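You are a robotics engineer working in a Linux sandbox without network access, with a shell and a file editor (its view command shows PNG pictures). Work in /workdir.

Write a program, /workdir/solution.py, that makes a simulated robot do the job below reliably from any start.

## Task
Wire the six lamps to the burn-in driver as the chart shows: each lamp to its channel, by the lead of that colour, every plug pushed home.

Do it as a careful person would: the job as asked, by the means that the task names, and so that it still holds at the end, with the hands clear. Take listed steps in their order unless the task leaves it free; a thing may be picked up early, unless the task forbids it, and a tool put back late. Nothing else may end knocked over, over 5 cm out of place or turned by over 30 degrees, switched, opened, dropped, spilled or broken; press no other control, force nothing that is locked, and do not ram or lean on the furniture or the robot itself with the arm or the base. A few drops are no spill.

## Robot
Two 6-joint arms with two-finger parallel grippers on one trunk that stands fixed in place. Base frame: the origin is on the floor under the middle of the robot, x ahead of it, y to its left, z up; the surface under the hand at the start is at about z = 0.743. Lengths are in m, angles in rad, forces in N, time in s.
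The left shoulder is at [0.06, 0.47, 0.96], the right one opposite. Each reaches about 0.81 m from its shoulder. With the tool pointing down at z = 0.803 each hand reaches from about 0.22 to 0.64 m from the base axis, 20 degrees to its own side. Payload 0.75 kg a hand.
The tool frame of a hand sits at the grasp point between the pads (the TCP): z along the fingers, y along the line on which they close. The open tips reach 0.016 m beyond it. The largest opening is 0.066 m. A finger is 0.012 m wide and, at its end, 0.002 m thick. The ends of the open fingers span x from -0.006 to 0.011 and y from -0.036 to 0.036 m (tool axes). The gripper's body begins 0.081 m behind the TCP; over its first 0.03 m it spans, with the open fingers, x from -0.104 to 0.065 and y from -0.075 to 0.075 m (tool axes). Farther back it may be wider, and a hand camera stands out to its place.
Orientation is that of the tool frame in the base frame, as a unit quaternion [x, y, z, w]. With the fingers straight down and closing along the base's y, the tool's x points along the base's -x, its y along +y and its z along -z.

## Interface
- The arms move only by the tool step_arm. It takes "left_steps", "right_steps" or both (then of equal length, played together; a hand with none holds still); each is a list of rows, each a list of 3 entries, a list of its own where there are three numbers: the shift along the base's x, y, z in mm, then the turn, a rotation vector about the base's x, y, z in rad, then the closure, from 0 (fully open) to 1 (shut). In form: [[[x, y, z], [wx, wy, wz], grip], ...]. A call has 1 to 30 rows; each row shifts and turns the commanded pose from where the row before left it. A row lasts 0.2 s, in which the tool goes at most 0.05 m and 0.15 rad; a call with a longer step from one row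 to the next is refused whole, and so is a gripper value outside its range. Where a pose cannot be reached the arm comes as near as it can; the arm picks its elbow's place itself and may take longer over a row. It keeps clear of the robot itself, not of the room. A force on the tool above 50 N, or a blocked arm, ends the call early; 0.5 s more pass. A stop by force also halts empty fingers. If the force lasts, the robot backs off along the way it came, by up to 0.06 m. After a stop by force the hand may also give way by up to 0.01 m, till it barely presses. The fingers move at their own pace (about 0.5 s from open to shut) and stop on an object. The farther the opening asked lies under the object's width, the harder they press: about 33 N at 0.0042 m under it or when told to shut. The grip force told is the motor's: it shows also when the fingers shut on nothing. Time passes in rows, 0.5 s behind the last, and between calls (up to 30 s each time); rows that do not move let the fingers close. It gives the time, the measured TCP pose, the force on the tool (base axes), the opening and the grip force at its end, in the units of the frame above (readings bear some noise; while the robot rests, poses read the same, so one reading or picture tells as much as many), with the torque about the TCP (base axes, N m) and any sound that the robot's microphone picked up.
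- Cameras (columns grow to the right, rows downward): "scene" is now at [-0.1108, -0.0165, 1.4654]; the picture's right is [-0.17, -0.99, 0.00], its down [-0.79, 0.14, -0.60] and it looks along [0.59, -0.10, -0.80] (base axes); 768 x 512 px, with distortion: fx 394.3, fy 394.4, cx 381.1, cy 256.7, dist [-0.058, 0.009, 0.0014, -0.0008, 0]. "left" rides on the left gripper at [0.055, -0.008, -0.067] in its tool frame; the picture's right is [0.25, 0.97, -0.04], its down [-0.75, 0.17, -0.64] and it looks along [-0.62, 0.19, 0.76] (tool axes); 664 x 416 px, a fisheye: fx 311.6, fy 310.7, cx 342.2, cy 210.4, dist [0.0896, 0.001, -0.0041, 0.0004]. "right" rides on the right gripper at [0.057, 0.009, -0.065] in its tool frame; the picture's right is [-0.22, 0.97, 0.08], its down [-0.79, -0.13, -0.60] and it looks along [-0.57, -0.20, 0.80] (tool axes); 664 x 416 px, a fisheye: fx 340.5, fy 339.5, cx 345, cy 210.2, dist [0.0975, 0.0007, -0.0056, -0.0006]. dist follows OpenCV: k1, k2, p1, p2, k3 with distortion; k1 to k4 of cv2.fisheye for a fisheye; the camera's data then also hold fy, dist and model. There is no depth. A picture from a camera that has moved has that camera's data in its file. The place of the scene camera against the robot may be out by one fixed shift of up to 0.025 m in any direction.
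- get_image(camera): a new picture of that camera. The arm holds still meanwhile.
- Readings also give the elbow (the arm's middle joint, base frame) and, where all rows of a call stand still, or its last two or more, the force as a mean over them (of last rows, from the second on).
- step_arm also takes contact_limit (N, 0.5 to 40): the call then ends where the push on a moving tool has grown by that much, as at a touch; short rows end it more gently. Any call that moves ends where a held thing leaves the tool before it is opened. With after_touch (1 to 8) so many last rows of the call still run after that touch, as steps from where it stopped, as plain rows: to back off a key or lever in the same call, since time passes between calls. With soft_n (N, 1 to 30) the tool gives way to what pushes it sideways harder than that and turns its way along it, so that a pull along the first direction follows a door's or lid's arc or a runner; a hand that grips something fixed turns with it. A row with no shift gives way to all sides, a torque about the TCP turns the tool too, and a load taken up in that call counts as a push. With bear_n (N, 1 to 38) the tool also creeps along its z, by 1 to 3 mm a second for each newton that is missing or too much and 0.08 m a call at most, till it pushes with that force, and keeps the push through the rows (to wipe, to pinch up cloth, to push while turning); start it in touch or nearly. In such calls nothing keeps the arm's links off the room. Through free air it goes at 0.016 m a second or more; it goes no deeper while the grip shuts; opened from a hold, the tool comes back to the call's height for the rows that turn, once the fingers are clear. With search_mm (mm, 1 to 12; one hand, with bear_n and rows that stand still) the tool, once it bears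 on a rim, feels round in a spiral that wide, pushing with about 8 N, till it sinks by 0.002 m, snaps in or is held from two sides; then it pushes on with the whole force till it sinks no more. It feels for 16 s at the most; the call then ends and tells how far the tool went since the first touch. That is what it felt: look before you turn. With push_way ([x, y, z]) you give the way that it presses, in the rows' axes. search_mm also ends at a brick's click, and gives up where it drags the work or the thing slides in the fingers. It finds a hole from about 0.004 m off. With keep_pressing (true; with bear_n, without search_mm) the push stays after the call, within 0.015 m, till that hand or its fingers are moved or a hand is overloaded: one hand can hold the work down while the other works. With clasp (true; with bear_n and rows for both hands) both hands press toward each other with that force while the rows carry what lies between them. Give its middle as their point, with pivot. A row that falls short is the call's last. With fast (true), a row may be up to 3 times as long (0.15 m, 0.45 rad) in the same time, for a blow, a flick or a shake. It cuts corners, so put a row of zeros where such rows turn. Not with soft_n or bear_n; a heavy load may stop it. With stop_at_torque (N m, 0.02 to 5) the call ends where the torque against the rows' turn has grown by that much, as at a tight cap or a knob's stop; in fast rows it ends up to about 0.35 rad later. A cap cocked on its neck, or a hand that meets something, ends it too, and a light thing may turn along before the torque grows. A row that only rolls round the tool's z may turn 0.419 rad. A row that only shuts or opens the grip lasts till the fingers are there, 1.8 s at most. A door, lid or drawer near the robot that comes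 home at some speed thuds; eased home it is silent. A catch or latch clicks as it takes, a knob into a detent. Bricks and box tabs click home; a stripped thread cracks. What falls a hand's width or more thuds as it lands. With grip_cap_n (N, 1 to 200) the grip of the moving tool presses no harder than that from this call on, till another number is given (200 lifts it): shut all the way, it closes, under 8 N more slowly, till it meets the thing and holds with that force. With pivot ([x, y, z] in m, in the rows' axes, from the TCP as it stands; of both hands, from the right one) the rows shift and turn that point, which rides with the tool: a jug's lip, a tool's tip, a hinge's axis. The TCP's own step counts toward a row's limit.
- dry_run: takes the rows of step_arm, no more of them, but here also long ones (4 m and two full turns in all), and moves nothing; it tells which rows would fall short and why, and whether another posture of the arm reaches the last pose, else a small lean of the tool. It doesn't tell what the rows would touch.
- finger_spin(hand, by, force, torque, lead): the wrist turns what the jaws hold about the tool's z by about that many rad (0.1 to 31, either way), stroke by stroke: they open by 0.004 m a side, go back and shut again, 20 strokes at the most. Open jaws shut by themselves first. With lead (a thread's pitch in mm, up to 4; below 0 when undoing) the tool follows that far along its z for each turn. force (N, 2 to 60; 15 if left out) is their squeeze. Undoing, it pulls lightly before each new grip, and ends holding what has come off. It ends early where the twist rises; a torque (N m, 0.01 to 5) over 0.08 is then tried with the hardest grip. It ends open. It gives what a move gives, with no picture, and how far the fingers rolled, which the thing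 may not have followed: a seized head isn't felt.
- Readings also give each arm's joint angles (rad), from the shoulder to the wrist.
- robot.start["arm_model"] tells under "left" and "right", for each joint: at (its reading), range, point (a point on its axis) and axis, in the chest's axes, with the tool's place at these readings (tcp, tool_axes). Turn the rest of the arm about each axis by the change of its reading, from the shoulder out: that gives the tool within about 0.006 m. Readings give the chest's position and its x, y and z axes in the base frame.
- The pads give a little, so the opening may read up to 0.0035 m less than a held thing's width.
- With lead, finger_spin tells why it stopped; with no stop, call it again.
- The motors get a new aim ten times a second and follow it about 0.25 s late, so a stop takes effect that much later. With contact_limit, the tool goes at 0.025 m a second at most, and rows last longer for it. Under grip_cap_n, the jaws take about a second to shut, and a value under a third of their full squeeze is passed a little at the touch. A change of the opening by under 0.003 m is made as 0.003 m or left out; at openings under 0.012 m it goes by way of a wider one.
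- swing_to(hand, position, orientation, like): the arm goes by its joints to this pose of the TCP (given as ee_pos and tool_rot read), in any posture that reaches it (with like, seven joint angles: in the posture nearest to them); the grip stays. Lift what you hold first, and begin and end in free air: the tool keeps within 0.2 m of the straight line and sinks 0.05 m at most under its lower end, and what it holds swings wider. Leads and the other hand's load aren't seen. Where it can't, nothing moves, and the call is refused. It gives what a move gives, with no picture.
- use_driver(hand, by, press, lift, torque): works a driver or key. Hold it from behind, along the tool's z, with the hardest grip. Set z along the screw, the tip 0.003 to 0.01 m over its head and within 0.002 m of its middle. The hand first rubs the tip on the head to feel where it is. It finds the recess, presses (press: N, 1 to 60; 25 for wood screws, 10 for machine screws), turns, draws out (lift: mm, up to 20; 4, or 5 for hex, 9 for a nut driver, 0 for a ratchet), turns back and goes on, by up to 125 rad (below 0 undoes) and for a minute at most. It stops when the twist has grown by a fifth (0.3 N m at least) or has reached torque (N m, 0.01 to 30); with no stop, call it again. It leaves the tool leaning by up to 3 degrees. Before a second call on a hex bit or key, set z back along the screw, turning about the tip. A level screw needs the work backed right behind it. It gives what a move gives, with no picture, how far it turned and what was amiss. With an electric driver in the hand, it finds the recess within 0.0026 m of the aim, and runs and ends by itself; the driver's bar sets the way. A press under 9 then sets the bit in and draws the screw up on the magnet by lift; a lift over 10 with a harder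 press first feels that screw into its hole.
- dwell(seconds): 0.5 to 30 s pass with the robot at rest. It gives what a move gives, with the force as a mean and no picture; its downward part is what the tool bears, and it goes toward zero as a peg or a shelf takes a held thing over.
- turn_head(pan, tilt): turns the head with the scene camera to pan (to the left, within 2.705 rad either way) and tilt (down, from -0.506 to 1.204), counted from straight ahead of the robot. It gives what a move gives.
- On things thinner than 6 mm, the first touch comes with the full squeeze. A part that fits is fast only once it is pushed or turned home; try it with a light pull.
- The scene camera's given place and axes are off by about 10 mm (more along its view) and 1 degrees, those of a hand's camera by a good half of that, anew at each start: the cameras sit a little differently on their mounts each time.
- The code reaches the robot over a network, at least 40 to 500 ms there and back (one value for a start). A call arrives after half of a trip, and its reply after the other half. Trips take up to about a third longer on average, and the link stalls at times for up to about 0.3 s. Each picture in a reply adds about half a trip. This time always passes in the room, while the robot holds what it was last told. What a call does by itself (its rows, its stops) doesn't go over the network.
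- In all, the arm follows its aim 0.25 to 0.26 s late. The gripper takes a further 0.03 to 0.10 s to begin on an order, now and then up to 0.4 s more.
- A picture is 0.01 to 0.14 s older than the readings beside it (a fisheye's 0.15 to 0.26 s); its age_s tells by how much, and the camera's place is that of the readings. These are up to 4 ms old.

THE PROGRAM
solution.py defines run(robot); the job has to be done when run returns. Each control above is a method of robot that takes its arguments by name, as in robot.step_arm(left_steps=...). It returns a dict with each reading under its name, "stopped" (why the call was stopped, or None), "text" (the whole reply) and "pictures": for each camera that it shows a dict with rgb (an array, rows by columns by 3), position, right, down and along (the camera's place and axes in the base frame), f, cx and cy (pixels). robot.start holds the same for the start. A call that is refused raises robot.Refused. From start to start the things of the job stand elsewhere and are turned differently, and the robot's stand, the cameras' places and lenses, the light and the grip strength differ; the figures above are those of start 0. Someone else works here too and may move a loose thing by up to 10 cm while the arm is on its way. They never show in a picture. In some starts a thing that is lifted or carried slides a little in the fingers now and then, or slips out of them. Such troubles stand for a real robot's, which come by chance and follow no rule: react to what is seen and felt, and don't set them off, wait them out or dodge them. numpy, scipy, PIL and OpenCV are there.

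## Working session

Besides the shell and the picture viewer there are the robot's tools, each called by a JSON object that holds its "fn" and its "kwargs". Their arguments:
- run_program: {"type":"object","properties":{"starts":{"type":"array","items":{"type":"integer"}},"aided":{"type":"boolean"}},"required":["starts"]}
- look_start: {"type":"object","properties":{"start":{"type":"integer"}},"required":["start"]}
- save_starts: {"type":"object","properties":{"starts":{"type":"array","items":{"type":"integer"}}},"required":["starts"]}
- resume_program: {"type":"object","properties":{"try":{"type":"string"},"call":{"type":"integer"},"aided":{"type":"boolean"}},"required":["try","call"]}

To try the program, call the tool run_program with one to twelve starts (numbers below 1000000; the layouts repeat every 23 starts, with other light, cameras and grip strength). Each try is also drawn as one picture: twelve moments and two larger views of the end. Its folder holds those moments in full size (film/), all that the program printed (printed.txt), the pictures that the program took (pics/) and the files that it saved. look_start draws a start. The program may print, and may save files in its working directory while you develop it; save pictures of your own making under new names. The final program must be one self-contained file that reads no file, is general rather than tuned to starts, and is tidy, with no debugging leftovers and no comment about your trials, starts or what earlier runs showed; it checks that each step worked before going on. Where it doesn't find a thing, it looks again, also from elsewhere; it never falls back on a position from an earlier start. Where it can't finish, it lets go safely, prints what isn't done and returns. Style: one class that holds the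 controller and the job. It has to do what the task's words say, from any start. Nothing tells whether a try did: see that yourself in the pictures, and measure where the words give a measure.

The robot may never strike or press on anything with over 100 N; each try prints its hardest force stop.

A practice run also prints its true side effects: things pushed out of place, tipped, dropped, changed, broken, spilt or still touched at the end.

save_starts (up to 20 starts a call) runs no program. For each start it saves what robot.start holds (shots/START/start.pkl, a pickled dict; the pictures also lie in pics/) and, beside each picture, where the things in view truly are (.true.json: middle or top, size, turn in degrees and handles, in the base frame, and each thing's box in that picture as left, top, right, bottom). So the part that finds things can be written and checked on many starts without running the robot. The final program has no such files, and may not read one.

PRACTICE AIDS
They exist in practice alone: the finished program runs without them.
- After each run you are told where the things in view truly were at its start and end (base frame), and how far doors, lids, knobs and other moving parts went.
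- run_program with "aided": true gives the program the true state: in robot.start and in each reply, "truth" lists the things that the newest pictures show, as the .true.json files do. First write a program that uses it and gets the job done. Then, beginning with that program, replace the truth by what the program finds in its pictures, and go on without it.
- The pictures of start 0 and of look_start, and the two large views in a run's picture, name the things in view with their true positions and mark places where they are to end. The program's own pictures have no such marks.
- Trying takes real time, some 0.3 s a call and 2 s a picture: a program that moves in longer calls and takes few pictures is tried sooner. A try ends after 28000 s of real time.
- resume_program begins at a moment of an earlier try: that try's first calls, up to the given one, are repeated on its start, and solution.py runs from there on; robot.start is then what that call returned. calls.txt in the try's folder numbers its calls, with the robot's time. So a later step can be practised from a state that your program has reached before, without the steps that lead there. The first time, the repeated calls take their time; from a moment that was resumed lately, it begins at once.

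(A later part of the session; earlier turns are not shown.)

```bash
cd /workdir && cat src/p3_rig.py src/p4_arm.py src/p5_plug.py; head -c 1200 src/p1_glyphs.py
```

```text
# ---------------------------------------------------------------- the rig and the chart

def glyph_loops(name):
    return [np.array([corner.split(",") for corner in loop.split()], float) * 1e-4 for loop in GLYPHS[name].split("/")]


def along_line(corners, spacing):
    """Evenly spaced points of a polyline, and the normals to their left."""
    run = np.r_[0, np.cumsum(np.linalg.norm(np.diff(corners, axis=0), axis=1))]
    at = np.arange(spacing / 2, run[-1], spacing)
    before, points, after = (np.stack([np.interp(at + d, run, c) for c in corners.T], 1) for d in (-7e-4, 0, 7e-4))
    straight = np.linalg.norm(after - before, axis=1) > 0.00133
    return points[straight], (unit(after - before)[:, ::-1] * [-1, 1])[straight]


def rig_outline():
    """Edge points on the rig's front, with normals that point to the lighter side."""
    parts = []
    angles = np.arange(16) * np.pi / 8
    ring = np.stack([np.cos(angles), np.sin(angles)], 1)
    for name, y in SOCKETS.items():
        for loop in glyph_loops(name):
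            points, normals = along_line(np.vstack([loop, loop[:1]]), 0.0015)
            parts.append((points + [-y, SOCKET_HEIGHT], normals * (1 if name.isdigit() else -1), "label"))
        parts.append((ring * (0.003 if name.isdigit() else 0.0034) + [-y, SOCKET_HEIGHT], ring, "socket"))
    for low, high, top, shade in BOXES:
        foot, normals = along_line(np.array([[0.005 - high, FOOT], [-0.005 - low, FOOT]]), 0.003)
        parts.append((foot, normals * shade, "foot"))
        if shade < 0:
            points, normals = along_line(np.array([[-low, 0.01], [-low, top], [-high, top], [-high, 0.01]]), 0.005)
            parts.append((points, -normals, "rim"))
    points, normals = (np.vstack([part[i] for part in parts]) @ [[0, -1, 0], [0, 0, 1]] for i in (0, 1))
    return SimpleNamespace(points=points, normals=normals, kinds=np.concatenate([[k] * len(p) for p, _, k in parts]))


RIG = rig_outline()


def sized(points, size):
    """Points of the rig for a size, or a stack of sizes: each box grows about its own place on the bench."""
    y = points[..., 1:2]
    places = (np.abs(y) > 0.15) * (np.sign(y) * [0, SOCKETS["B"], 0] + [-0.02, 0, 0])
    return places + np.asarray(size)[..., None, None] * (points - places)


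def front_pattern(size):
    """The rig's front as a picture of 1 mm pixels, with the rig frame's origin in column 420 and row 115."""
    def fill(shade, *loops):
        loops = [sized(np.c_[np.zeros(len(loop)), loop], size)[:, 1:] for loop in loops]
        cv2.fillPoly(pattern, [np.int32(np.round([420, 115] - 1000 * loop)) for loop in loops], shade)

    pattern = np.full((135, 840), 0.3, np.float32)
    for low, high, top, shade in BOXES:
        fill(1, [[low, FOOT], [high, FOOT], [high, top + 0.013 + 0.02 * (shade < 0)], [low, top + 0.013 + 0.02 * (shade < 0)]])
        fill(max(shade, 0.1), [[low, FOOT], [high, FOOT], [high, top], [low, top]])
    for name, y in SOCKETS.items():
        fill(float(name.isdigit()), *(loop * [-1, 1] + [y, SOCKET_HEIGHT] for loop in glyph_loops(name)))
        if name.isalpha():
            fill(0.1, [[y - 0.018, 0.085], [y + 0.018, 0.085], [y + 0.018, 0.14], [y - 0.018, 0.14]])
    return pattern


def find_rig(view, bench_height):
    """Rough place, turn and size of the rig, from the light and dark blocks of its front in the scene picture."""
    step = 0.004

    def matches(yaws, sizes, zooms):
        patterns = [(size, zoom, cv2.resize(front_pattern(size), None, fx=zoom / 4, fy=zoom / 4,
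                                            interpolation=cv2.INTER_AREA)) for size in sizes for zoom in zooms]
        for yaw in yaws:
            plane = pose([0.57, 0.1, bench_height], [0, 0, yaw])
            flat = sample(view.rgb.min(2), plane_pixels(view, inv(plane) @ view.told, [0, 0.85, 0.26],
                                                        [0, -step, 0], [0, 0, -step], (425, 110)))
            for size, zoom, pattern in patterns:
                _, score, _, (column, row) = cv2.minMaxLoc(cv2.matchTemplate(flat, pattern, cv2.TM_CCOEFF_NORMED))
                foot = [0, 0.85 - (column - 0.5) * step - 0.42 * zoom, 0.26 - (row - 0.5) * step - 0.115 * zoom]
                yield score, yaw, size, zoom, tuple(carry(plane, np.array([foot]))[0])

    _, yaw, _, zoom, _ = max(matches(np.arange(-0.42, 0.43, 0.02), [0.95, 1.05], np.arange(0.8, 1.22, 0.03)))
    near = np.linspace(-1, 1, 9)
    score, yaw, size, _, foot = max(matches(yaw + 0.03 * near, np.arange(0.86, 1.15, 0.01), zoom + 0.04 * near))
    eye = view.told[:3, 3]
    return score, np.r_[eye + (foot - eye) * (bench_height - eye[2]) / (foot[2] - eye[2]), yaw, size]


def face_edges(view, camera, size):
    """The rig's edge points that this camera should see well: their indices, pixels and normals in the picture."""
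    points = sized(RIG.points, size)
    local = carry(inv(camera), points)
    pixels = project(view, local)
    fineness = -camera[0, 3] / np.sum(local ** 2, 1) * view.focal[0] / 1000
    good = in_picture(view, pixels, 6) & (fineness > 0.55) & (sample(view.hidden, pixels) < 0.5)
    ahead = project(view, carry(inv(camera), points + 1e-4 * np.cross(RIG.normals, [1, 0, 0])))
    lighter = project(view, carry(inv(camera), points + 1e-4 * RIG.normals))
    normals = unit(ahead - pixels)[:, ::-1] * [1, -1]
    normals *= np.sign(np.sum(normals * (lighter - pixels), 1))[:, None]
    return np.flatnonzero(good), pixels[good], normals[good]


def search_face(view, camera, size, span):
    """The camera pose within about span of the given one under which the rig's edges fit the picture best."""
    index, _, _ = face_edges(view, camera, size)
    if len(index) < 30:
        return camera
    points, normals = sized(RIG.points[index], size), RIG.normals[index]
    middle = np.array([0, np.median(points[:, 1]), SOCKET_HEIGHT])
    step = max(0.0008, span / 25)
    margin = int(span / step) + 1
    corner = np.array([0, points[:, 1].max(), points[:, 2].max()])
    cells = np.round((corner - points)[:, 1:] / step).astype(int)
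    pattern = np.zeros((cells[:, 1].max() + 1, cells[:, 0].max() + 1, 2), np.float32)
    np.add.at(pattern, (cells[:, 1], cells[:, 0]), -normals[:, 1:])
    grid = (pattern.shape[1] + 2 * margin, pattern.shape[0] + 2 * margin)
    corner += [0, margin * step, margin * step]

    def match(trial):
        flat = sample(view.grey, plane_pixels(view, trial, corner, [0, -step, 0], [0, 0, -step], grid))
        flat = cv2.GaussianBlur(flat, (0, 0), 0.9)
        slope = np.stack([cv2.Sobel(flat, cv2.CV_32F, 1, 0), cv2.Sobel(flat, cv2.CV_32F, 0, 1)], -1)
        slope /= np.sqrt(np.sum(slope ** 2, -1, keepdims=True) + 30 ** 2)
        _, score, _, at = cv2.minMaxLoc(cv2.matchTemplate(slope, pattern, cv2.TM_CCORR))
        return score, pose([0, (at[0] - margin) * step, (at[1] - margin) * step]) @ trial

    def varied(depth, roll, yaw):
        return pose(middle, [roll, 0, yaw]) @ pose(depth * unit(camera[:3, 3] - middle) - middle) @ camera

    wide = span > 0.02
    trials = [match(varied(depth * span, roll, yaw)) for depth in np.linspace(-0.7, 0.7, 7 if wide else 3)
              for roll in (np.linspace(-0.12, 0.12, 9) if wide else [0]) for yaw in ((-0.06, 0, 0.06) if wide else [0])]
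    return max(trials, key=lambda trial: trial[0])[1]


def locate_camera(view, guess, size, span):
    """The pose of a hand camera in the rig frame and the rig's size, with their covariance; None if it isn't seen."""
    spread = np.r_[[span / 3] * 3, [1.5 * span] * 3, span / 3]
    x = np.r_[to_six(inv(guess) @ search_face(view, guess, size, span)), 0]
    for reach in (8, 6, 6, 4, 3, 2, 1.5) if span > 0.02 else (4, 3, 2, 1.5):
        index, pixels, normals = face_edges(view, guess @ from_six(x), size + x[6])
        if len(index) < 30:
            return None
        offsets, steepness = find_edges(view.grey, pixels, normals, reach)
        labels = RIG.kinds[index] == "label"
        seen = steepness > np.where(labels, 9, 3)
        points, normals, kinds = RIG.points[index][seen], normals[seen], RIG.kinds[index][seen]
        found = pixels[seen] + offsets[seen, None] * normals
        noise = np.select([kinds == "foot", kinds == "rim"], [0.6, 1.0], 0.3) * reach / 1.5

        def residuals(xs):
            return edge_errors(view, inv(guess @ from_six(xs)), sized(points, size + xs[:, 6]), found, normals) / noise

        x, information, rest = solve(residuals, x, spread)
    marks = np.sum((kinds == "label") & (np.abs(rest) < 2.5))
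    if marks < max(18, 0.65 * labels.sum()):
        return None
    return SimpleNamespace(camera=guess @ from_six(x), size=size + x[6], doubt=inv(information / 4 + np.eye(7)),
                           marks=marks, share=marks / labels.sum())


# ---------------------------------------------------------------- the arms

JOINTS = [0, 1, 3, 4, 5, 6]


def make_chain(start, hand):
    """The joint axes and the tool's pose of one arm in the base frame."""
    model = start["arm_model"][hand]
    chest = pose(start["chest position"], Rotation.from_matrix(np.array(start["chest axes"], float).T).as_rotvec())
    tool = pose(model["tcp"], Rotation.from_matrix(np.array(model["tool_axes"], float).T).as_rotvec())
    return SimpleNamespace(at=np.array(model["at"])[JOINTS], limits=np.array(model["range"])[JOINTS], tool=chest @ tool,
                           points=carry(chest, np.array(model["point"])[JOINTS]),
                           axes=unit(np.array(model["axis"])[JOINTS]) @ chest[:3, :3].T)


def link_moves(chain, joints):
    """How each link has moved from the chain's reference posture."""
    turns = pose(turn=chain.axes * (joints - chain.at)[..., None])
    turns[..., :3, 3] = chain.points - (turns[..., :3, :3] @ chain.points[..., None])[..., 0]
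    for i in range(1, 6):
        turns[..., i, :, :] = turns[..., i - 1, :, :] @ turns[..., i, :, :]
    return turns


def forward(chain, joints):
    return link_moves(chain, joints)[..., 5, :, :] @ chain.tool


def gravity_levers(chain, joints):
    """For each joint, the lever of the hand's weight about it."""
    moves = link_moves(chain, joints)
    points = (moves[..., :3, :3] @ chain.points[..., None])[..., 0] + moves[..., :3, 3]
    axes = (moves[..., :3, :3] @ chain.axes[..., None])[..., 0]
    return -np.cross(axes, points[..., 5:, :] - points)[..., 2]


def inverse(model, target, joints):
    """Joint angles near the given ones at which model(joints) is the target, or None."""
    joints = np.array(joints, float)
    probes = np.vstack([np.zeros(6), 1e-5 * np.eye(6)])
    for _ in range(40):
        errors = to_six(inv(target) @ model(joints + probes)) * [1, 1, 1, 0.2, 0.2, 0.2]
        if np.abs(errors[0]).max() < 1e-5:
            return joints
        slopes = (errors[1:] - errors[0]) / 1e-5
        step = np.linalg.solve(slopes @ slopes.T + 1e-6 * np.eye(6), slopes @ errors[0])
        joints -= step * min(1, 0.4 / np.abs(step).max())
    return None


def stance_pose(stance):
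    """The tool's pose for a stance: the pinch point, the way the plug would point, the hand's roll and its lean."""
    turn = Rotation.from_euler("ZXY", [stance[3], stance[4], np.pi - stance[5]])
    return pose(stance[:3], turn.as_rotvec()) @ pose(-PINCH)


def wrapped(angle):
    return (angle + np.pi) % (2 * np.pi) - np.pi


def fingers(opening, parts=(FINGER_END, FINGER_BULK)):
    return [(part + [0, opening / 2, 0]) * [1, side, 1] for side in (1, -1) for part in parts]


def fit_mount(views, told):
    """The camera's pose in the tool frame, from the fingers' outlines in pictures with different openings."""
    def outline(view, mount, above):
        parts = [silhouette(view, inv(mount), end) for end in fingers(view.opening, [FINGER_END])]
        points, pixels, normals = (np.vstack(part) for part in zip(*parts))
        keep = (points[:, 2] > above) & in_picture(view, pixels, 12)
        return points[keep], pixels[keep], normals[keep]

    shifts = np.mgrid[-14:15, -14:15, -22:23:2].reshape(3, -1).T / 1000
    scores = 0
    for view in views:
        points, _, normals = outline(view, told, -0.005)
        smooth = cv2.GaussianBlur(view.rgb[..., 1], (0, 0), 2)
        slope = np.stack([cv2.Sobel(smooth, cv2.CV_32F, 1, 0), cv2.Sobel(smooth, cv2.CV_32F, 0, 1)], -1)
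        slope /= np.sqrt(np.sum(slope ** 2, -1, keepdims=True) + 400)
        rise = np.sum(sample(slope, project(view, carry(inv(told), points) - shifts[:, None])) * normals, -1)
        scores = scores + np.mean(np.maximum(rise, 0) ** 3, 1)
    x = np.r_[shifts[np.argmax(scores)], 0, 0, 0]
    for reach in (8, 5, 3, 2, 2):
        edges = []
        for view in views:
            points, pixels, normals = outline(view, told @ from_six(x), -0.022)
            offsets, steepness = find_edges(cv2.GaussianBlur(view.rgb[..., 1], (0, 0), 0.7), pixels, normals, reach)
            seen = steepness > 4
            edges.append((view, points[seen], (pixels + offsets[:, None] * normals)[seen], normals[seen]))

        def residuals(xs):
            return np.hstack([edge_errors(view, inv(told @ from_six(xs)), *rest) for view, *rest in edges]) * 2 / reach

        x, _, rest = solve(residuals, x, [0.004, 0.004, 0.007, 0.007, 0.007, 0.007], soft=0.7)
    return told @ from_six(x), int(np.sum(np.abs(rest) < 0.7))


# ---------------------------------------------------------------- the plugs

def ramp(values, low, high):
    return np.clip((values - low) / (high - low), 0, 1)


def bench_map(view, image, height=PLUG_HEIGHT):
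    """An image of the view as seen from above: rows run from the rig's front to the robot, columns to the right."""
    return sample(image, plane_pixels(view, view.camera, [*MAP_CORNER, height], [0, -MAP_STEP, 0], [-MAP_STEP, 0, 0], MAP_SIZE))


def sort_colours(view, white):
    """Gives the view, for each lead colour, a soft mask and an image of how much of that colour's light there is."""
    rgb = cv2.GaussianBlur(view.rgb / np.float32(white), (0, 0), 0.6)
    on_bench = bench_map(view, np.dstack([rgb, 1 - view.hidden]))[::3, ::3].reshape(-1, 4)
    greenish = on_bench[(on_bench[:, 3] > 0.99) & (on_bench[:, 1] > 1.1 * on_bench[:, 0] + 3), :3]
    bench = np.median(greenish, 0) if len(greenish) else np.float32([70, 105, 100])
    total = rgb.sum(2)
    excess = rgb - total[..., None] * (bench / bench.sum())
    ways = np.float32(list(COLOURS.values())) - bench / bench.sum()
    along = excess @ unit(ways).T
    shares = along / np.linalg.norm(ways, axis=1) / (total[..., None] + 0.1 * bench.sum())
    nearest = np.argmax(along[..., :5], 2)
    view.masks = {name: ramp(shares[..., i], 0.3, 0.55) * (nearest == i) for i, name in enumerate(COLOURS)}
    view.lights = {name: np.ascontiguousarray(along[..., i]) for i, name in enumerate(COLOURS)}
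    tint = np.linalg.norm(rgb / (total[..., None] + 1) - 1 / 3, axis=2) / np.linalg.norm(ways[5])
    view.masks["white"] = ramp(tint, 0.75, 0.45) * ramp(rgb[..., 0] / bench[0], 1.0, 1.35)
    view.lights["white"] = np.ascontiguousarray(rgb[..., 0])


def plug_solids(size):
    """The body, a box with rounded edges, and the boot, a cone."""
    ways = unit(np.mgrid[-3:4:2, -3:4:2, -3:4:2].reshape(3, -1).T ** 3.0)
    body = np.sign(ways) * (PLUG_HALF - 0.00255) + 0.0026 * ways
    angles = np.arange(16) * np.pi / 8
    boot = np.vstack([np.c_[np.full(16, x), radius * np.cos(angles), radius * np.sin(angles)]
                      for x, radius in ((-PLUG_HALF[0], 0.00433), (BOOT_END, 0.0025))])
    return body * size, boot * size


def plug_outline(view, placed, size, count=60):
    """The outline of body and boot together, without the cable's end: own points, pixels and outward normals."""
    spacing = 0.08 / count * view.focal[0] / np.linalg.norm(placed[:3, 3])
    parts = [silhouette(view, placed, solid, spacing) for solid in plug_solids(size)]
    kept = []
    for (points, pixels, normals), (_, other, _) in zip(parts, parts[::-1]):
        other = np.float32(other)
        apart = np.array([cv2.pointPolygonTest(other, tuple(pixel), True) for pixel in pixels]) < -0.5 * spacing
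        keep = apart & (points[:, 0] > (BOOT_END + 0.0003) * size)
        kept.append((points[keep], pixels[keep], normals[keep]))
    return [np.vstack(part) for part in zip(*kept)]


def match_plug(view, colour, camera, plugs, shifts, size):
    """Of the plug poses, each tried with all the shifts, the one that the mask fits best, and how well (up to 1)."""
    best = (-1, plugs[0])
    mask, to_camera = np.dstack([view.masks[colour], np.ones_like(view.hidden)]) * (1 - view.hidden[..., None]), inv(camera)
    for plug in plugs:
        placed = to_camera @ plug
        points, _, normals = plug_outline(view, placed, size, 30)
        across = normals * max(0.0013 * view.focal[0] / np.linalg.norm(placed[:3, 3]), 0.9)
        pixels = project(view, carry(placed, points) + (shifts @ to_camera[:3, :3].T)[:, None]) + BLOOM * normals
        inner, outer = sample(mask, pixels - across), sample(mask, pixels + across)
        seen = inner[..., 1] * outer[..., 1]
        scores = np.sum((inner - outer)[..., 0] * seen, 1) / np.maximum(seen.sum(1), 0.6 * len(points))
        if scores.max() > best[0]:
            best = (scores.max(), pose(shifts[np.argmax(scores)]) @ plug)
    return best


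def fit_plug(view, colour, camera, plug, spread, size):
    """Refines a plug's pose on its edges; spread is the doubt of the given pose, in the plug's own frame."""
    x, darkness = np.zeros(6), -view.lights[colour]
    per_mm = view.focal[0] / np.linalg.norm((plug - camera)[:3, 3]) / 1000
    for reach in np.maximum(np.array([2.5, 1.8, 1.2, 0.8, 0.6]) * per_mm, 1.5):
        points, pixels, normals = plug_outline(view, inv(camera) @ plug @ from_six(x), size)
        offsets, steepness = find_edges(darkness, pixels, normals, reach)
        found = pixels + (offsets[:, None] - BLOOM) * normals
        keep = (sample(1 - view.hidden, found) > 0.9) & (sample(view.masks[colour], found - normals) > 0.3)
        keep &= steepness > 0.3 * np.percentile(steepness, 80)
        if keep.sum() < 10:
            break

        def residuals(xs):
            return edge_errors(view, inv(camera) @ plug @ from_six(xs), points[keep], found[keep], normals[keep]) * 2 / reach

        x = solve(residuals, x, spread, soft=0.6, rounds=2)[0]
    return match_plug(view, colour, camera, [plug @ from_six(x)], np.zeros((1, 3)), size)


def find_plugs(view, colour, size, near=None, within=np.inf):
    """The plugs of a colour that lie on the bench in this view, the best match first."""
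    solid = bench_map(view, view.masks[colour] * (1 - view.hidden)) > 0.5
    solid[:3] = False
    depth = cv2.distanceTransform(cv2.morphologyEx(np.uint8(solid), cv2.MORPH_CLOSE, np.ones((3, 3))), cv2.DIST_L2, 5)
    shifts = np.mgrid[-5:6, -5:6, 0:1].reshape(3, -1).T * 0.0015
    found = []
    for _ in range(24):
        _, thickness, _, (column, row) = cv2.minMaxLoc(depth)
        if thickness * MAP_STEP < 0.0045:
            break
        cv2.circle(depth, (column, row), round(0.009 / MAP_STEP), 0, -1)
        spot = np.r_[MAP_CORNER - np.array([row, column]) * MAP_STEP, PLUG_HEIGHT * size]
        if near is not None and np.linalg.norm(spot[:2] - near[:2]) > within:
            continue
        turned = pose(spot, np.arange(24)[:, None] * [0, 0, np.pi / 12])
        score, plug = match_plug(view, colour, view.camera, turned, shifts, size)
        if score > 0.35:
            score, plug = fit_plug(view, colour, view.camera, plug, [0.003, 0.003, 0.002, 0.1, 0.05, 0.2], size)
            found.append(SimpleNamespace(colour=colour, pose=plug, place=plug[:3, 3], score=score))
    plugs = []
    for plug in sorted(found, key=lambda plug: -plug.score):
        if plug.score > 0.5 and all(np.linalg.norm((plug.place - other.place) @ other.pose[:3, :2] / PLUG_HALF[:2]) > 1.7
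                                    for other in plugs):
            plugs.append(plug)
    return plugs
# Outlines of the labels in tenths of a millimetre from their socket (right, up), the ink to their left.
GLYPHS = {
    "A": "-24,297 -30,290 -60,204 -92,122 -92,111 -85,110 -55,114 -42,150 -36,157 7,159 18,156 32,156 38,152 51,114"
         " 73,109 88,110 90,117 84,129 62,190 31,271 28,285 22,294 17,298 -2,296 -16,299 / -2,258 2,255 23,198 "
         "23,191 15,186 -1,184 -21,189 -27,193 -12,240 -5,255",
    "B": "-84,298 -86,293 -87,273 -84,185 -85,134 -83,113 -67,108 -39,111 -28,108 -8,111 14,108 51,114 71,126 "
         "79,134 86,151 86,173 81,186 76,193 51,207 54,213 66,222 74,236 76,259 69,276 63,283 48,292 23,298 -14,300"
         " -37,298 -56,301 / -44,187 -41,191 -25,193 -9,191 14,193 31,188 39,184 46,175 47,156 39,146 26,138 11,137"
         " -3,138 -22,136 -43,139 -46,143 / -45,266 -41,269 -14,271 18,268 28,263 33,257 36,245 34,236 29,228 "
         "15,222 -29,221 -40,223 -44,228",
    "C": "-47,286 -60,276 -72,261 -80,245 -85,221 -85,187 -79,164 -70,146 -58,132 -44,122 -28,115 -16,114 -7,110 "
         "24,112 44,117 57,122 77,142 84,152 84,161 71,168 57,170 52,168 39,150 21,141 -9,141 -22,147 -33,156 "
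         "-43,174 -46,197 -46,228 -37,248 -27,259 -21,263 -5,2
```

```bash
cd /workdir && cat src/p7_job.py rec.py e.py dev.py
```

```text
class Wiring:
    """The controller and the job."""

    def __init__(self, robot):
        self.robot = robot
        self.state = robot.start
        self.arms = [SimpleNamespace(name=name, side=side, index=index, chain=make_chain(robot.start, name), grip=0.0,
                                     lead=np.zeros(6), mount=None, sightings=[], fix=np.eye(4))
                     for index, (name, side) in enumerate(HANDS.items())]
        self.expected = np.r_[0, 0, 0, 0, 1.0, np.zeros(48)]
        self.numbers = self.expected.copy()
        self.take_readings(robot.start)

    # ------------------------------------------------------------ where the hands are

    @property
    def size(self):
        return self.numbers[4]

    def take_readings(self, reply):
        self.state = reply
        for arm in self.arms:
            told = pose(reply[arm.name + "_ee_pos"], Rotation.from_quat(reply[arm.name + "_tool_rot"]).as_rotvec())
            rough = np.array(reply[arm.name + "_joint angles"])[JOINTS]
            arm.joints = solve(lambda joints: to_six(inv(told) @ forward(arm.chain, joints)) / READING_NOISE,
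                               rough, np.full(6, 0.0006), rough, rounds=1, soft=1e3)[0]
            arm.opening = reply[arm.name + "_opening"]

    def true_pose(self, arm, joints, part=np.eye(4), numbers=None):
        """Where the tool, or a part on it, truly is in the rig frame at these joint readings.

        The numbers are the rig's place, turn and size, and for each arm the joints' offsets, their sag under the
        hand's weight, their errors of scale, and the twist of the hand on the wrist.
        """
        numbers = self.numbers if numbers is None else numbers
        offset, sag, gain, twist = np.split(numbers[..., 5 + 24 * arm.index:29 + 24 * arm.index], 4, -1)
        bent = joints + offset + sag * gravity_levers(arm.chain, joints) + gain * np.sin(joints - USUAL_POSTURE)
        return inv(pose(numbers[..., :3], numbers[..., 3:4] * [0, 0, 1])) @ forward(arm.chain, bent) @ from_six(twist) @ part

    def from_base(self, points):
        return carry(inv(pose(self.numbers[:3], [0, 0, self.numbers[3]])), np.array(points, float))

    def to_base(self, points):
        return carry(pose(self.numbers[:3], [0, 0, self.numbers[3]]), np.array(points, float))

    def socket(self, name):
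        return sized(np.array([[0, SOCKETS[name], SOCKET_HEIGHT]]), self.size)[0]

    def tool(self, arm):
        return arm.fix @ self.true_pose(arm, arm.joints)

    def stance_of(self, arm, tool):
        yaw, roll, pitch = Rotation.from_matrix(tool[:3, :3]).as_euler("ZXY")
        yaw = wrapped(yaw + 0.9 * arm.side) - 0.9 * arm.side
        return np.r_[carry(tool, PINCH[None])[0], yaw, roll, wrapped(np.pi - pitch)]

    def stance(self, arm):
        return self.stance_of(arm, self.tool(arm))

    def posture(self, arm, stance, near=None):
        """Joint readings for a stance, or None if it is out of reach."""
        if near is None:
            ahead, aside, _ = self.to_base([stance[:3]])[0] - arm.chain.points[0]
            waist = -arm.side * np.arctan2(aside, ahead)
            near = [waist, 0.6, 1.6, 0, 0.9, wrapped(waist + arm.side * (stance[3] + self.numbers[3]))]
        return inverse(lambda joints: arm.fix @ self.true_pose(arm, joints), stance_pose(stance), near)

    def slack(self, arm, stance):
        """How far the joints stay from their ends in a stance; below zero if it can't be taken."""
        joints = self.posture(arm, stance)
        if joints is None:
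            return -1.0
        joints[5] = wrapped(joints[5])
        return min(np.min(joints - arm.chain.limits[:, 0]), np.min(arm.chain.limits[:, 1] - joints)) - 0.05

    # ------------------------------------------------------------ moving

    def drive(self, arm, path, rest=1, **options):
        """Plays a path of joint readings. Each joint is commanded ahead by what its friction holds back."""
        command, last, rows = forward(arm.chain, arm.joints + arm.lead), arm.joints, []
        for joints in path:
            arm.lead = np.clip(arm.lead + FRICTION * (joints - last) / 0.0006, -FRICTION, FRICTION)
            target = forward(arm.chain, joints + arm.lead)
            shift, turn = (target - command)[:3, 3] * 1000, to_six(target @ inv(command))[3:]
            parts = int(max(np.linalg.norm(shift) / 49, np.linalg.norm(turn) / 0.148)) + 1
            rows += [[(shift / parts).tolist(), (turn / parts).tolist(), arm.grip]] * parts
            command, last = target, joints
        return self.play(arm, rows + [[[0, 0, 0], [0, 0, 0], arm.grip]] * rest, **options)

    def play(self, arm, rows, **options):
        for first in range(0, len(rows), 30):
            self.take_readings(self.robot.step_arm(**{arm.name + "_steps": rows[first:first + 30]}, **options))
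            if self.state["stopped"]:
                arm.lead = np.zeros(6)
                return False
        return True

    def move(self, arm, *stances, pace=0.04, **options):
        """Goes through the stances on straight lines, by pace a row. Tells whether it got there."""
        here, joints, path = self.stance(arm), arm.joints, []
        for stance in stances:
            change = np.array(stance, float) - here
            end = self.posture(arm, stance)
            if end is not None:
                wrist_turn = arm.side * (wrapped(end[5]) - joints[5])
                change[3] = wrist_turn + wrapped(change[3] - wrist_turn)
            length = max(np.linalg.norm(change[:3]), 0.28 * np.linalg.norm(change[3:]))
            count = int(max(1.57 * length / pace, np.sqrt(length / 0.002))) + 1
            for share in np.sin(np.arange(1, count + 1) / count * np.pi / 2) ** 2:
                found = self.posture(arm, here + share * change, joints)
                if found is not None:
                    joints = np.clip(found, arm.chain.limits[:, 0] + 0.025, arm.chain.limits[:, 1] - 0.025)
                    path.append(joints)
            here = here + change
        return self.drive(arm, path, **options)

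    def settle(self, arm, stance, within=0.0006, tries=4):
        """Corrects the last millimetres. Tells whether the hand came that near."""
        for _ in range(tries):
            if self.miss(arm, stance) < within or not self.move(arm, stance, pace=0.01):
                break
        return self.miss(arm, stance) < within

    def miss(self, arm, stance):
        error = self.stance(arm) - stance
        return max(np.linalg.norm(error[:3]), 0.04 * np.linalg.norm(wrapped(error[3:])))

    def set_opening(self, arm, opening):
        arm.grip = float(np.clip(1 - opening / 0.066, 0, 1))
        self.drive(arm, [], rest=2)

    def park(self, arm):
        self.move(arm, np.r_[self.from_base([[0.27, 0.4 * arm.side, 1.02]])[0], -self.numbers[3], 0, 0])

    # ------------------------------------------------------------ looking

    def picture(self, arm):
        view = make_view(self.robot.get_image(camera=arm.name)["pictures"][arm.name])
        view.opening, view.joints = arm.opening, arm.joints
        return view

    def look(self, arm, spans=(0.008, 0.02), learn=True):
        """A picture of a hand camera with its pose in the rig frame. Where the rig shows, that corrects the arm."""
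        view = self.picture(arm)
        view.hidden = cover(view, inv(arm.mount), fingers(arm.opening), 4)
        modelled = self.true_pose(arm, arm.joints, arm.mount)
        view.sighting = next(filter(None, (locate_camera(view, modelled, self.size, span) for span in spans)), None)
        arm.fix = np.eye(4)
        if view.sighting:
            weight = inv(view.sighting.doubt + ARM_PLAY)
            if learn:
                arm.sightings.append((arm.joints, view.sighting.camera, view.sighting.size, np.linalg.cholesky(weight).T))
                self.calibrate()
                modelled = self.true_pose(arm, arm.joints, arm.mount)
            error = np.r_[to_six(inv(modelled) @ view.sighting.camera), view.sighting.size - self.size]
            arm.fix = modelled @ from_six(ARM_PLAY @ weight @ error) @ inv(modelled)
        view.camera = arm.fix @ modelled
        return view

    def calibrate(self):
        """Fits the rig's place and the arms' errors to all sightings of the rig."""
        records = [(arm, *map(np.array, zip(*arm.sightings))) for arm in self.arms if arm.sightings]

        def residuals(stack):
            errors = [weights @ np.dstack([to_six(inv(seen) @ self.true_pose(arm, joints, arm.mount, stack[:, None])),
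                                           stack[:, 4:5] - sizes])[..., None] for arm, joints, seen, sizes, weights in records]
            return np.hstack([error.reshape(len(stack), -1) for error in errors])

        arm_spread = np.r_[0.02, 0.02, 0.02, 0.05, 0.04, 0.05, [0.04] * 6, [0.012] * 6, [0.003] * 3, [0.015] * 3]
        spread = np.r_[0.03, 0.03, 0.015, 0.02, 0.02, arm_spread, arm_spread]
        self.numbers = solve(residuals, self.numbers, spread, self.expected, soft=3.0)[0]

    def survey_rig(self):
        """Finds the rig with the scene camera, the arms out of its way."""
        for arm in self.arms:
            self.park(arm)
        for pan, tilt in ((0.1, 0.8), (0.4, 0.8), (-0.2, 0.8), (0.1, 0.6), (0.1, 1.0)):
            self.take_readings(self.robot.turn_head(pan=pan, tilt=tilt))
            view = make_view(self.robot.get_image(camera="scene")["pictures"]["scene"])
            score, rig = find_rig(view, 0.743)
            if score > 0.6:
                self.expected[:5] = self.numbers[:5] = rig
                return True
        return False

    def learn_arm(self, arm):
        """Finds the camera's place on the hand, then the arm's errors from several views of the rig."""
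        def at(base_y, x, z, yaw, roll, lean):
            y = np.clip(self.from_base([[0.45, base_y * arm.side, 0.8]])[0, 1], -0.3, 0.3)
            return [x, y, z, yaw * arm.side, roll * arm.side, lean]

        self.move(arm, at(0.2, -0.24, 0.18, 0, 0, -0.1))
        views = []
        for opening in (0.016, 0.038, 0.066):
            self.set_opening(arm, opening)
            views.append(self.picture(arm))
        arm.mount, _ = fit_mount(views, inv(forward(arm.chain, arm.joints)) @ views[-1].told)
        for stance in (at(0.17, -0.14, 0.13, 0, 0, 0.35), at(0.28, -0.1, 0.08, 0, 0, 0.3),
                       at(0.05, -0.085, 0.07, 0, -0.3, 0.45), at(0.1, -0.16, 0.07, -0.9, 0, 0.45),
                       at(0.2, -0.2, 0.09, 0.6, 0, 0.3)):
            self.move(arm, stance)
            self.look(arm, spans=(0.021, 0.05) if arm.sightings else (0.05,))


import pickle as _pk, sys as _sys, time as _time, traceback as _tb
np.set_printoptions(precision=4, suppress=True, linewidth=200)
_out = open('out.txt', 'w')
def say(*a): print(*a, file=_out, flush=True)
class Recorder:
    def __init__(s, robot):
        s.r = robot; s.start = robot.start; s.Refused = robot.Refused; s.f = open('rec.pkl', 'wb'); s.n = 0
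        _pk.dump(('start', {}, robot.start), s.f)
    def __getattr__(s, name):
        def call(**k):
            r = getattr(s.r, name)(**k); s.n += 1
            _pk.dump((name, k, r), s.f); s.f.flush()
            extra = [l for l in r['text'].split('\n') if not l.startswith(('left_', 'right_', 'chest', 'head', 'clock', 'left joints', 'right joints', 'taken', 'stops so far'))]
            if extra: say('   call', s.n, *extra)
            return r
        return call
def white_of(W,size):
    P=sized(np.array([[0,s*y,0.022] for s in (1,-1) for y in np.linspace(.18,.37,30)]),size); wh=[]
    for v in W:
        px=project(v,carry(inv(v.camera),P)); ok=in_picture(v,px)&(sample(v.hidden,px)<.5); wh.append(sample(v.rgb,px)[ok])
    wh=np.vstack(wh); return np.median(wh/wh[:,1:2],0)
def run(robot):
    try: go(robot)
    except Exception: say(_tb.format_exc())
def go(robot):
    np.set_printoptions(formatter={'float':lambda x:'%6.1f'%x})
    R=Recorder(robot); j=Wiring(R)
    j.survey_rig(); a=j.arms[0]; j.learn_arm(a); white=None
    def st(tag): say(R.n,tag,j.stance(a)*1000,'F',np.array(j.state['left_contact_force']),'open',j.state['left_opening'],j.state['left_grasp_force'])
    for colour,sock in (('yellow','C'),('blue','B'),('red','2')):
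        P=[]
        for y in (0.15,0.02):
            j.move(a,[-0.25,y,0.18,0,0,-0.2]); j.set_opening(a,0.066); v=j.look(a)
            if white is None: white=white_of([v],j.size)
            sort_colours(v,white); P+=find_plugs(v,colour,j.size)
        def gs(p): return np.r_[carry(p.pose,np.array([[-0.001,0,0]]))[0],np.arctan2(p.pose[1,0],p.pose[0,0]),0,0.38]
        P=[p for p in P if j.slack(a,gs(p))>0]; p=max(P,key=lambda p:p.score); say(colour,p.score,gs(p)*1000)
        j.move(a,gs(p)+[0,0,0.06,0,0,0]); j.set_opening(a,0.026)
        for h in (0.025,0.0,None):
            v=j.look(a,spans=()); sort_colours(v,white); p=find_plugs(v,colour,j.size,p.place,0.02)[0]; st('over'); say('   plug',round(p.score,2),gs(p)*1000)
            if h is not None: j.move(a,gs(p)+[0,0,h,0,0,0],pace=0.01)
        pre=inv(j.tool(a))@p.pose
        j.set_opening(a,0); st('shut')
        j.move(a,j.stance(a)+[0,0,0.06,0,0,0]); st('lifted')
        nominal=inv(stance_pose([0,0,0,0,0,0.38]))
        def inhand(v,held):
            sort_colours(v,white)
            sh=(np.mgrid[-6:7,-3:4,-2:3].reshape(3,-1).T*0.001)@held[:3,:3].T
            s,h=match_plug(v,colour,a.mount,[held],sh,j.size)
            s,h=fit_plug(v,colour,a.mount,h,[.003,.003,.003,.03,.1,.05],j.size)
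            say('   held',round(s,2),to_six(inv(nominal)@h)*1000); return h
        say('   pre      ',to_six(inv(nominal)@pre)*1000)
        held=inhand(j.look(a),nominal)
        S=j.socket(sock)
        def aim(gap): return j.stance_of(a,pose(S-[gap+PIN_TIP*j.size,0,0])@inv(held))
        def tip(): return (carry(j.tool(a)@held,np.array([[PIN_TIP*j.size,0,0]]))[0]-S)*1000
        j.move(a,aim(0.06)+[0,0,0.03,0,0,0],aim(0.03))
        for gap in (0.015,0.007,0.002):
            held=inhand(j.look(a),held); say('   tip',tip()); j.move(a,aim(gap),pace=0.005); st('near'); say('   tip',tip())
        inhand(j.look(a),held); say('   tip',tip())
        q=a.joints.copy(); dq=(j.posture(a,j.stance(a)+[0.001,0,0,0,0,0],q)-q)
        for k in range(14):
            j.play(a,[[[1.5*np.cos(j.numbers[3]),1.5*np.sin(j.numbers[3]),0],[0,0,0],1]]*2+[[[0,0,0],[0,0,0],1]]*2); st('push'); say('   tip',tip(),'lag',(q+dq*3*(k+1)-a.joints)*1000)
            if k%3==2: inhand(j.look(a,learn=False),held); say('   tip',tip())
            if j.state['stopped'] or np.linalg.norm(j.state['left_contact_force'])>45: break
        j.play(a,[[[-(k+1)*3+14,0,0],[0,0,0],1]]); st('relax')
        j.set_opening(a,0.024); j.look(a); st('open')
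        j.move(a,j.stance(a)+[-0.01,0,0.04,0,0,0]); j.look(a)
        j.move(a,j.stance(a)+[-0.05,0,0.06,0,0,0])
    j.park(a); R.get_image(camera='scene')
from sol import *
import pickle,json,time,sys,glob
from mont import mont
np.set_printoptions(precision=3,suppress=True,linewidth=190)
def toolpose(s,h): return pose(s[h+'_ee_pos'],Rotation.from_quat(s[h+'_tool_rot']).as_rotvec())
def u8(rgb,g=1): return np.ascontiguousarray((255*(np.clip(rgb,0,255)/255)**g).astype(np.uint8)[...,::-1])
def zoom(v,c,w,h,k,g=1,pts=(),flip=True):
    c=np.round(c).astype(int); im=cv2.getRectSubPix(u8(v.rgb,g),(2*w+1,2*h+1),(float(c[0]),float(c[1]))); im=cv2.resize(im,None,fx=k,fy=k,interpolation=cv2.INTER_CUBIC)
    for P,col in pts:
        for p in np.reshape(P,(-1,2)):
            q=(p-c+[w,h]+0.5)*k-0.5; cv2.circle(im,(int(round(q[0])),int(round(q[1]))),1 if k>1.5 else 0,col,-1)
    return np.ascontiguousarray(im[::-1,::-1]) if flip else im
def rays(v,uv):
    K=np.array([[v.focal[0],0,v.centre[0]],[0,v.focal[1],v.centre[1]],[0,0,1]]); n=cv2.fisheye.undistortPoints(np.array(uv,float).reshape(-1,1,2),K,v.dist[:4]).reshape(-1,2)
    return unit(np.c_[n,np.ones(len(n))])
def load(run):
    f=open(f'runs/{run}/rec.pkl','rb'); out=[]
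    while True:
        try: out.append(pickle.load(f))
        except EOFError: return out
class Fake:
    def __init__(s,start): s.start=start
def views_of(run):
    """[(call, hand, view)] with joints/opening attached"""
    L=load(run); j=Wiring(Fake(L[0][2])); out=[]; hist={a.name:[a.joints] for a in j.arms}
    for n,(name,k,r) in enumerate(L[1:],1):
        if name=='get_image':
            c=k['camera']; v=make_view(r['pictures'][c]); v.call=n; v.hand=c
            if c!='scene':
                a=j.arms[c=='right']; v.joints=a.joints; v.opening=a.opening; v.state=j.state
            out.append(v)
        elif 'left_ee_pos' in r: j.take_readings(r)
    return L,j,out
def replay(run,verbose=False):
    """calibrated job + views with camera poses"""
    L,j,V=views_of(run); s,rig=find_rig(V[0],0.743); j.expected[:5]=j.numbers[:5]=rig; out=[]
    for a in j.arms:
        W=[v for v in V if v.hand==a.name]
        if not W: continue
        a.mount,n=fit_mount(W[:3],inv(forward(a.chain,W[2].joints))@W[2].told)
        for k,v in enumerate(W[3:]):
            a.joints,a.opening=v.joints,v.opening; j.picture=lambda arm: v
            pre=j.true_pose(a,a.joints,a.mount)
            j.look(a,**({} if k>4 else dict(spans=(0.021,0.05) if k else (0.05,)))); s=v.sighting; out.append(v)
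            if verbose: print(v.call,s and (s.marks,round(s.share,2),(to_six(inv(pre)@v.camera)*1000).round(1),round(s.size,4)),round(j.size,4))
    for v in out:
        a=j.arms[v.hand=='right']; a.joints,a.opening=v.joints,v.opening; j.picture=lambda arm: v; j.look(a,learn=False)
    del j.picture
    return L,j,out,[v for v in V if v.hand=='scene']
def cached(run):
    n,V,S,M=pickle.load(open(f'runs/{run}/views.pkl','rb'))
    for v in V+S:
        v.rgb=v.rgb.astype(np.float32); v.grey=cv2.GaussianBlur(v.rgb.mean(2),(0,0),0.6)
    for v in V: v.hidden=v.hidden.astype(np.float32)
    for v in S: v.camera=inv(pose(n[:3],[0,0,n[3]]))@v.told; v.hidden=np.zeros_like(v.grey)
    return n,V,S,M
RUNS=['006_start3','006_start8']+[f'007_start{s}' for s in (1,12,13,14,15,16,17,18,19,20,21,22)]
def white_of(W,size):
    P=sized(np.array([[0,s*y,0.022] for s in (1,-1) for y in np.linspace(.18,.37,30)]),size); wh=[]
    for v in W:
        px=project(v,carry(inv(v.camera),P)); ok=in_picture(v,px)&(sample(v.hidden,px)<.5); wh.append(sample(v.rgb,px)[ok])
    wh=np.vstack(wh); return np.median(wh/wh[:,1:2],0)
def draw_plugs(im,v,plugs,size,camera=None,flip=True,k=1):
    camera=v.camera if camera is None else camera
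    im=cv2.resize(im,None,fx=k,fy=k,interpolation=cv2.INTER_CUBIC)
    if flip: im=np.ascontiguousarray(im[::-1,::-1])
    f=lambda p:(np.array(im.shape[1::-1])-1-((p+.5)*k-.5)) if flip else (p+.5)*k-.5
    for p in plugs:
        _,px,_=plug_outline(v,inv(camera)@p.pose,size)
        for q in f(px): cv2.circle(im,tuple(int(round(t)) for t in q),0,(255,0,255),-1)
        t=f(project(v,carry(inv(camera)@p.pose,np.array([[PIN_TIP*size,0,0]])))[0]).round().astype(int)
        cv2.circle(im,tuple(map(int,t)),1,(255,255,0),-1); cv2.putText(im,'%s%d'%(p.colour[0],p.score*100),(int(t[0])+2,int(t[1])-3),0,0.35,(255,255,255),1)
    return im
```

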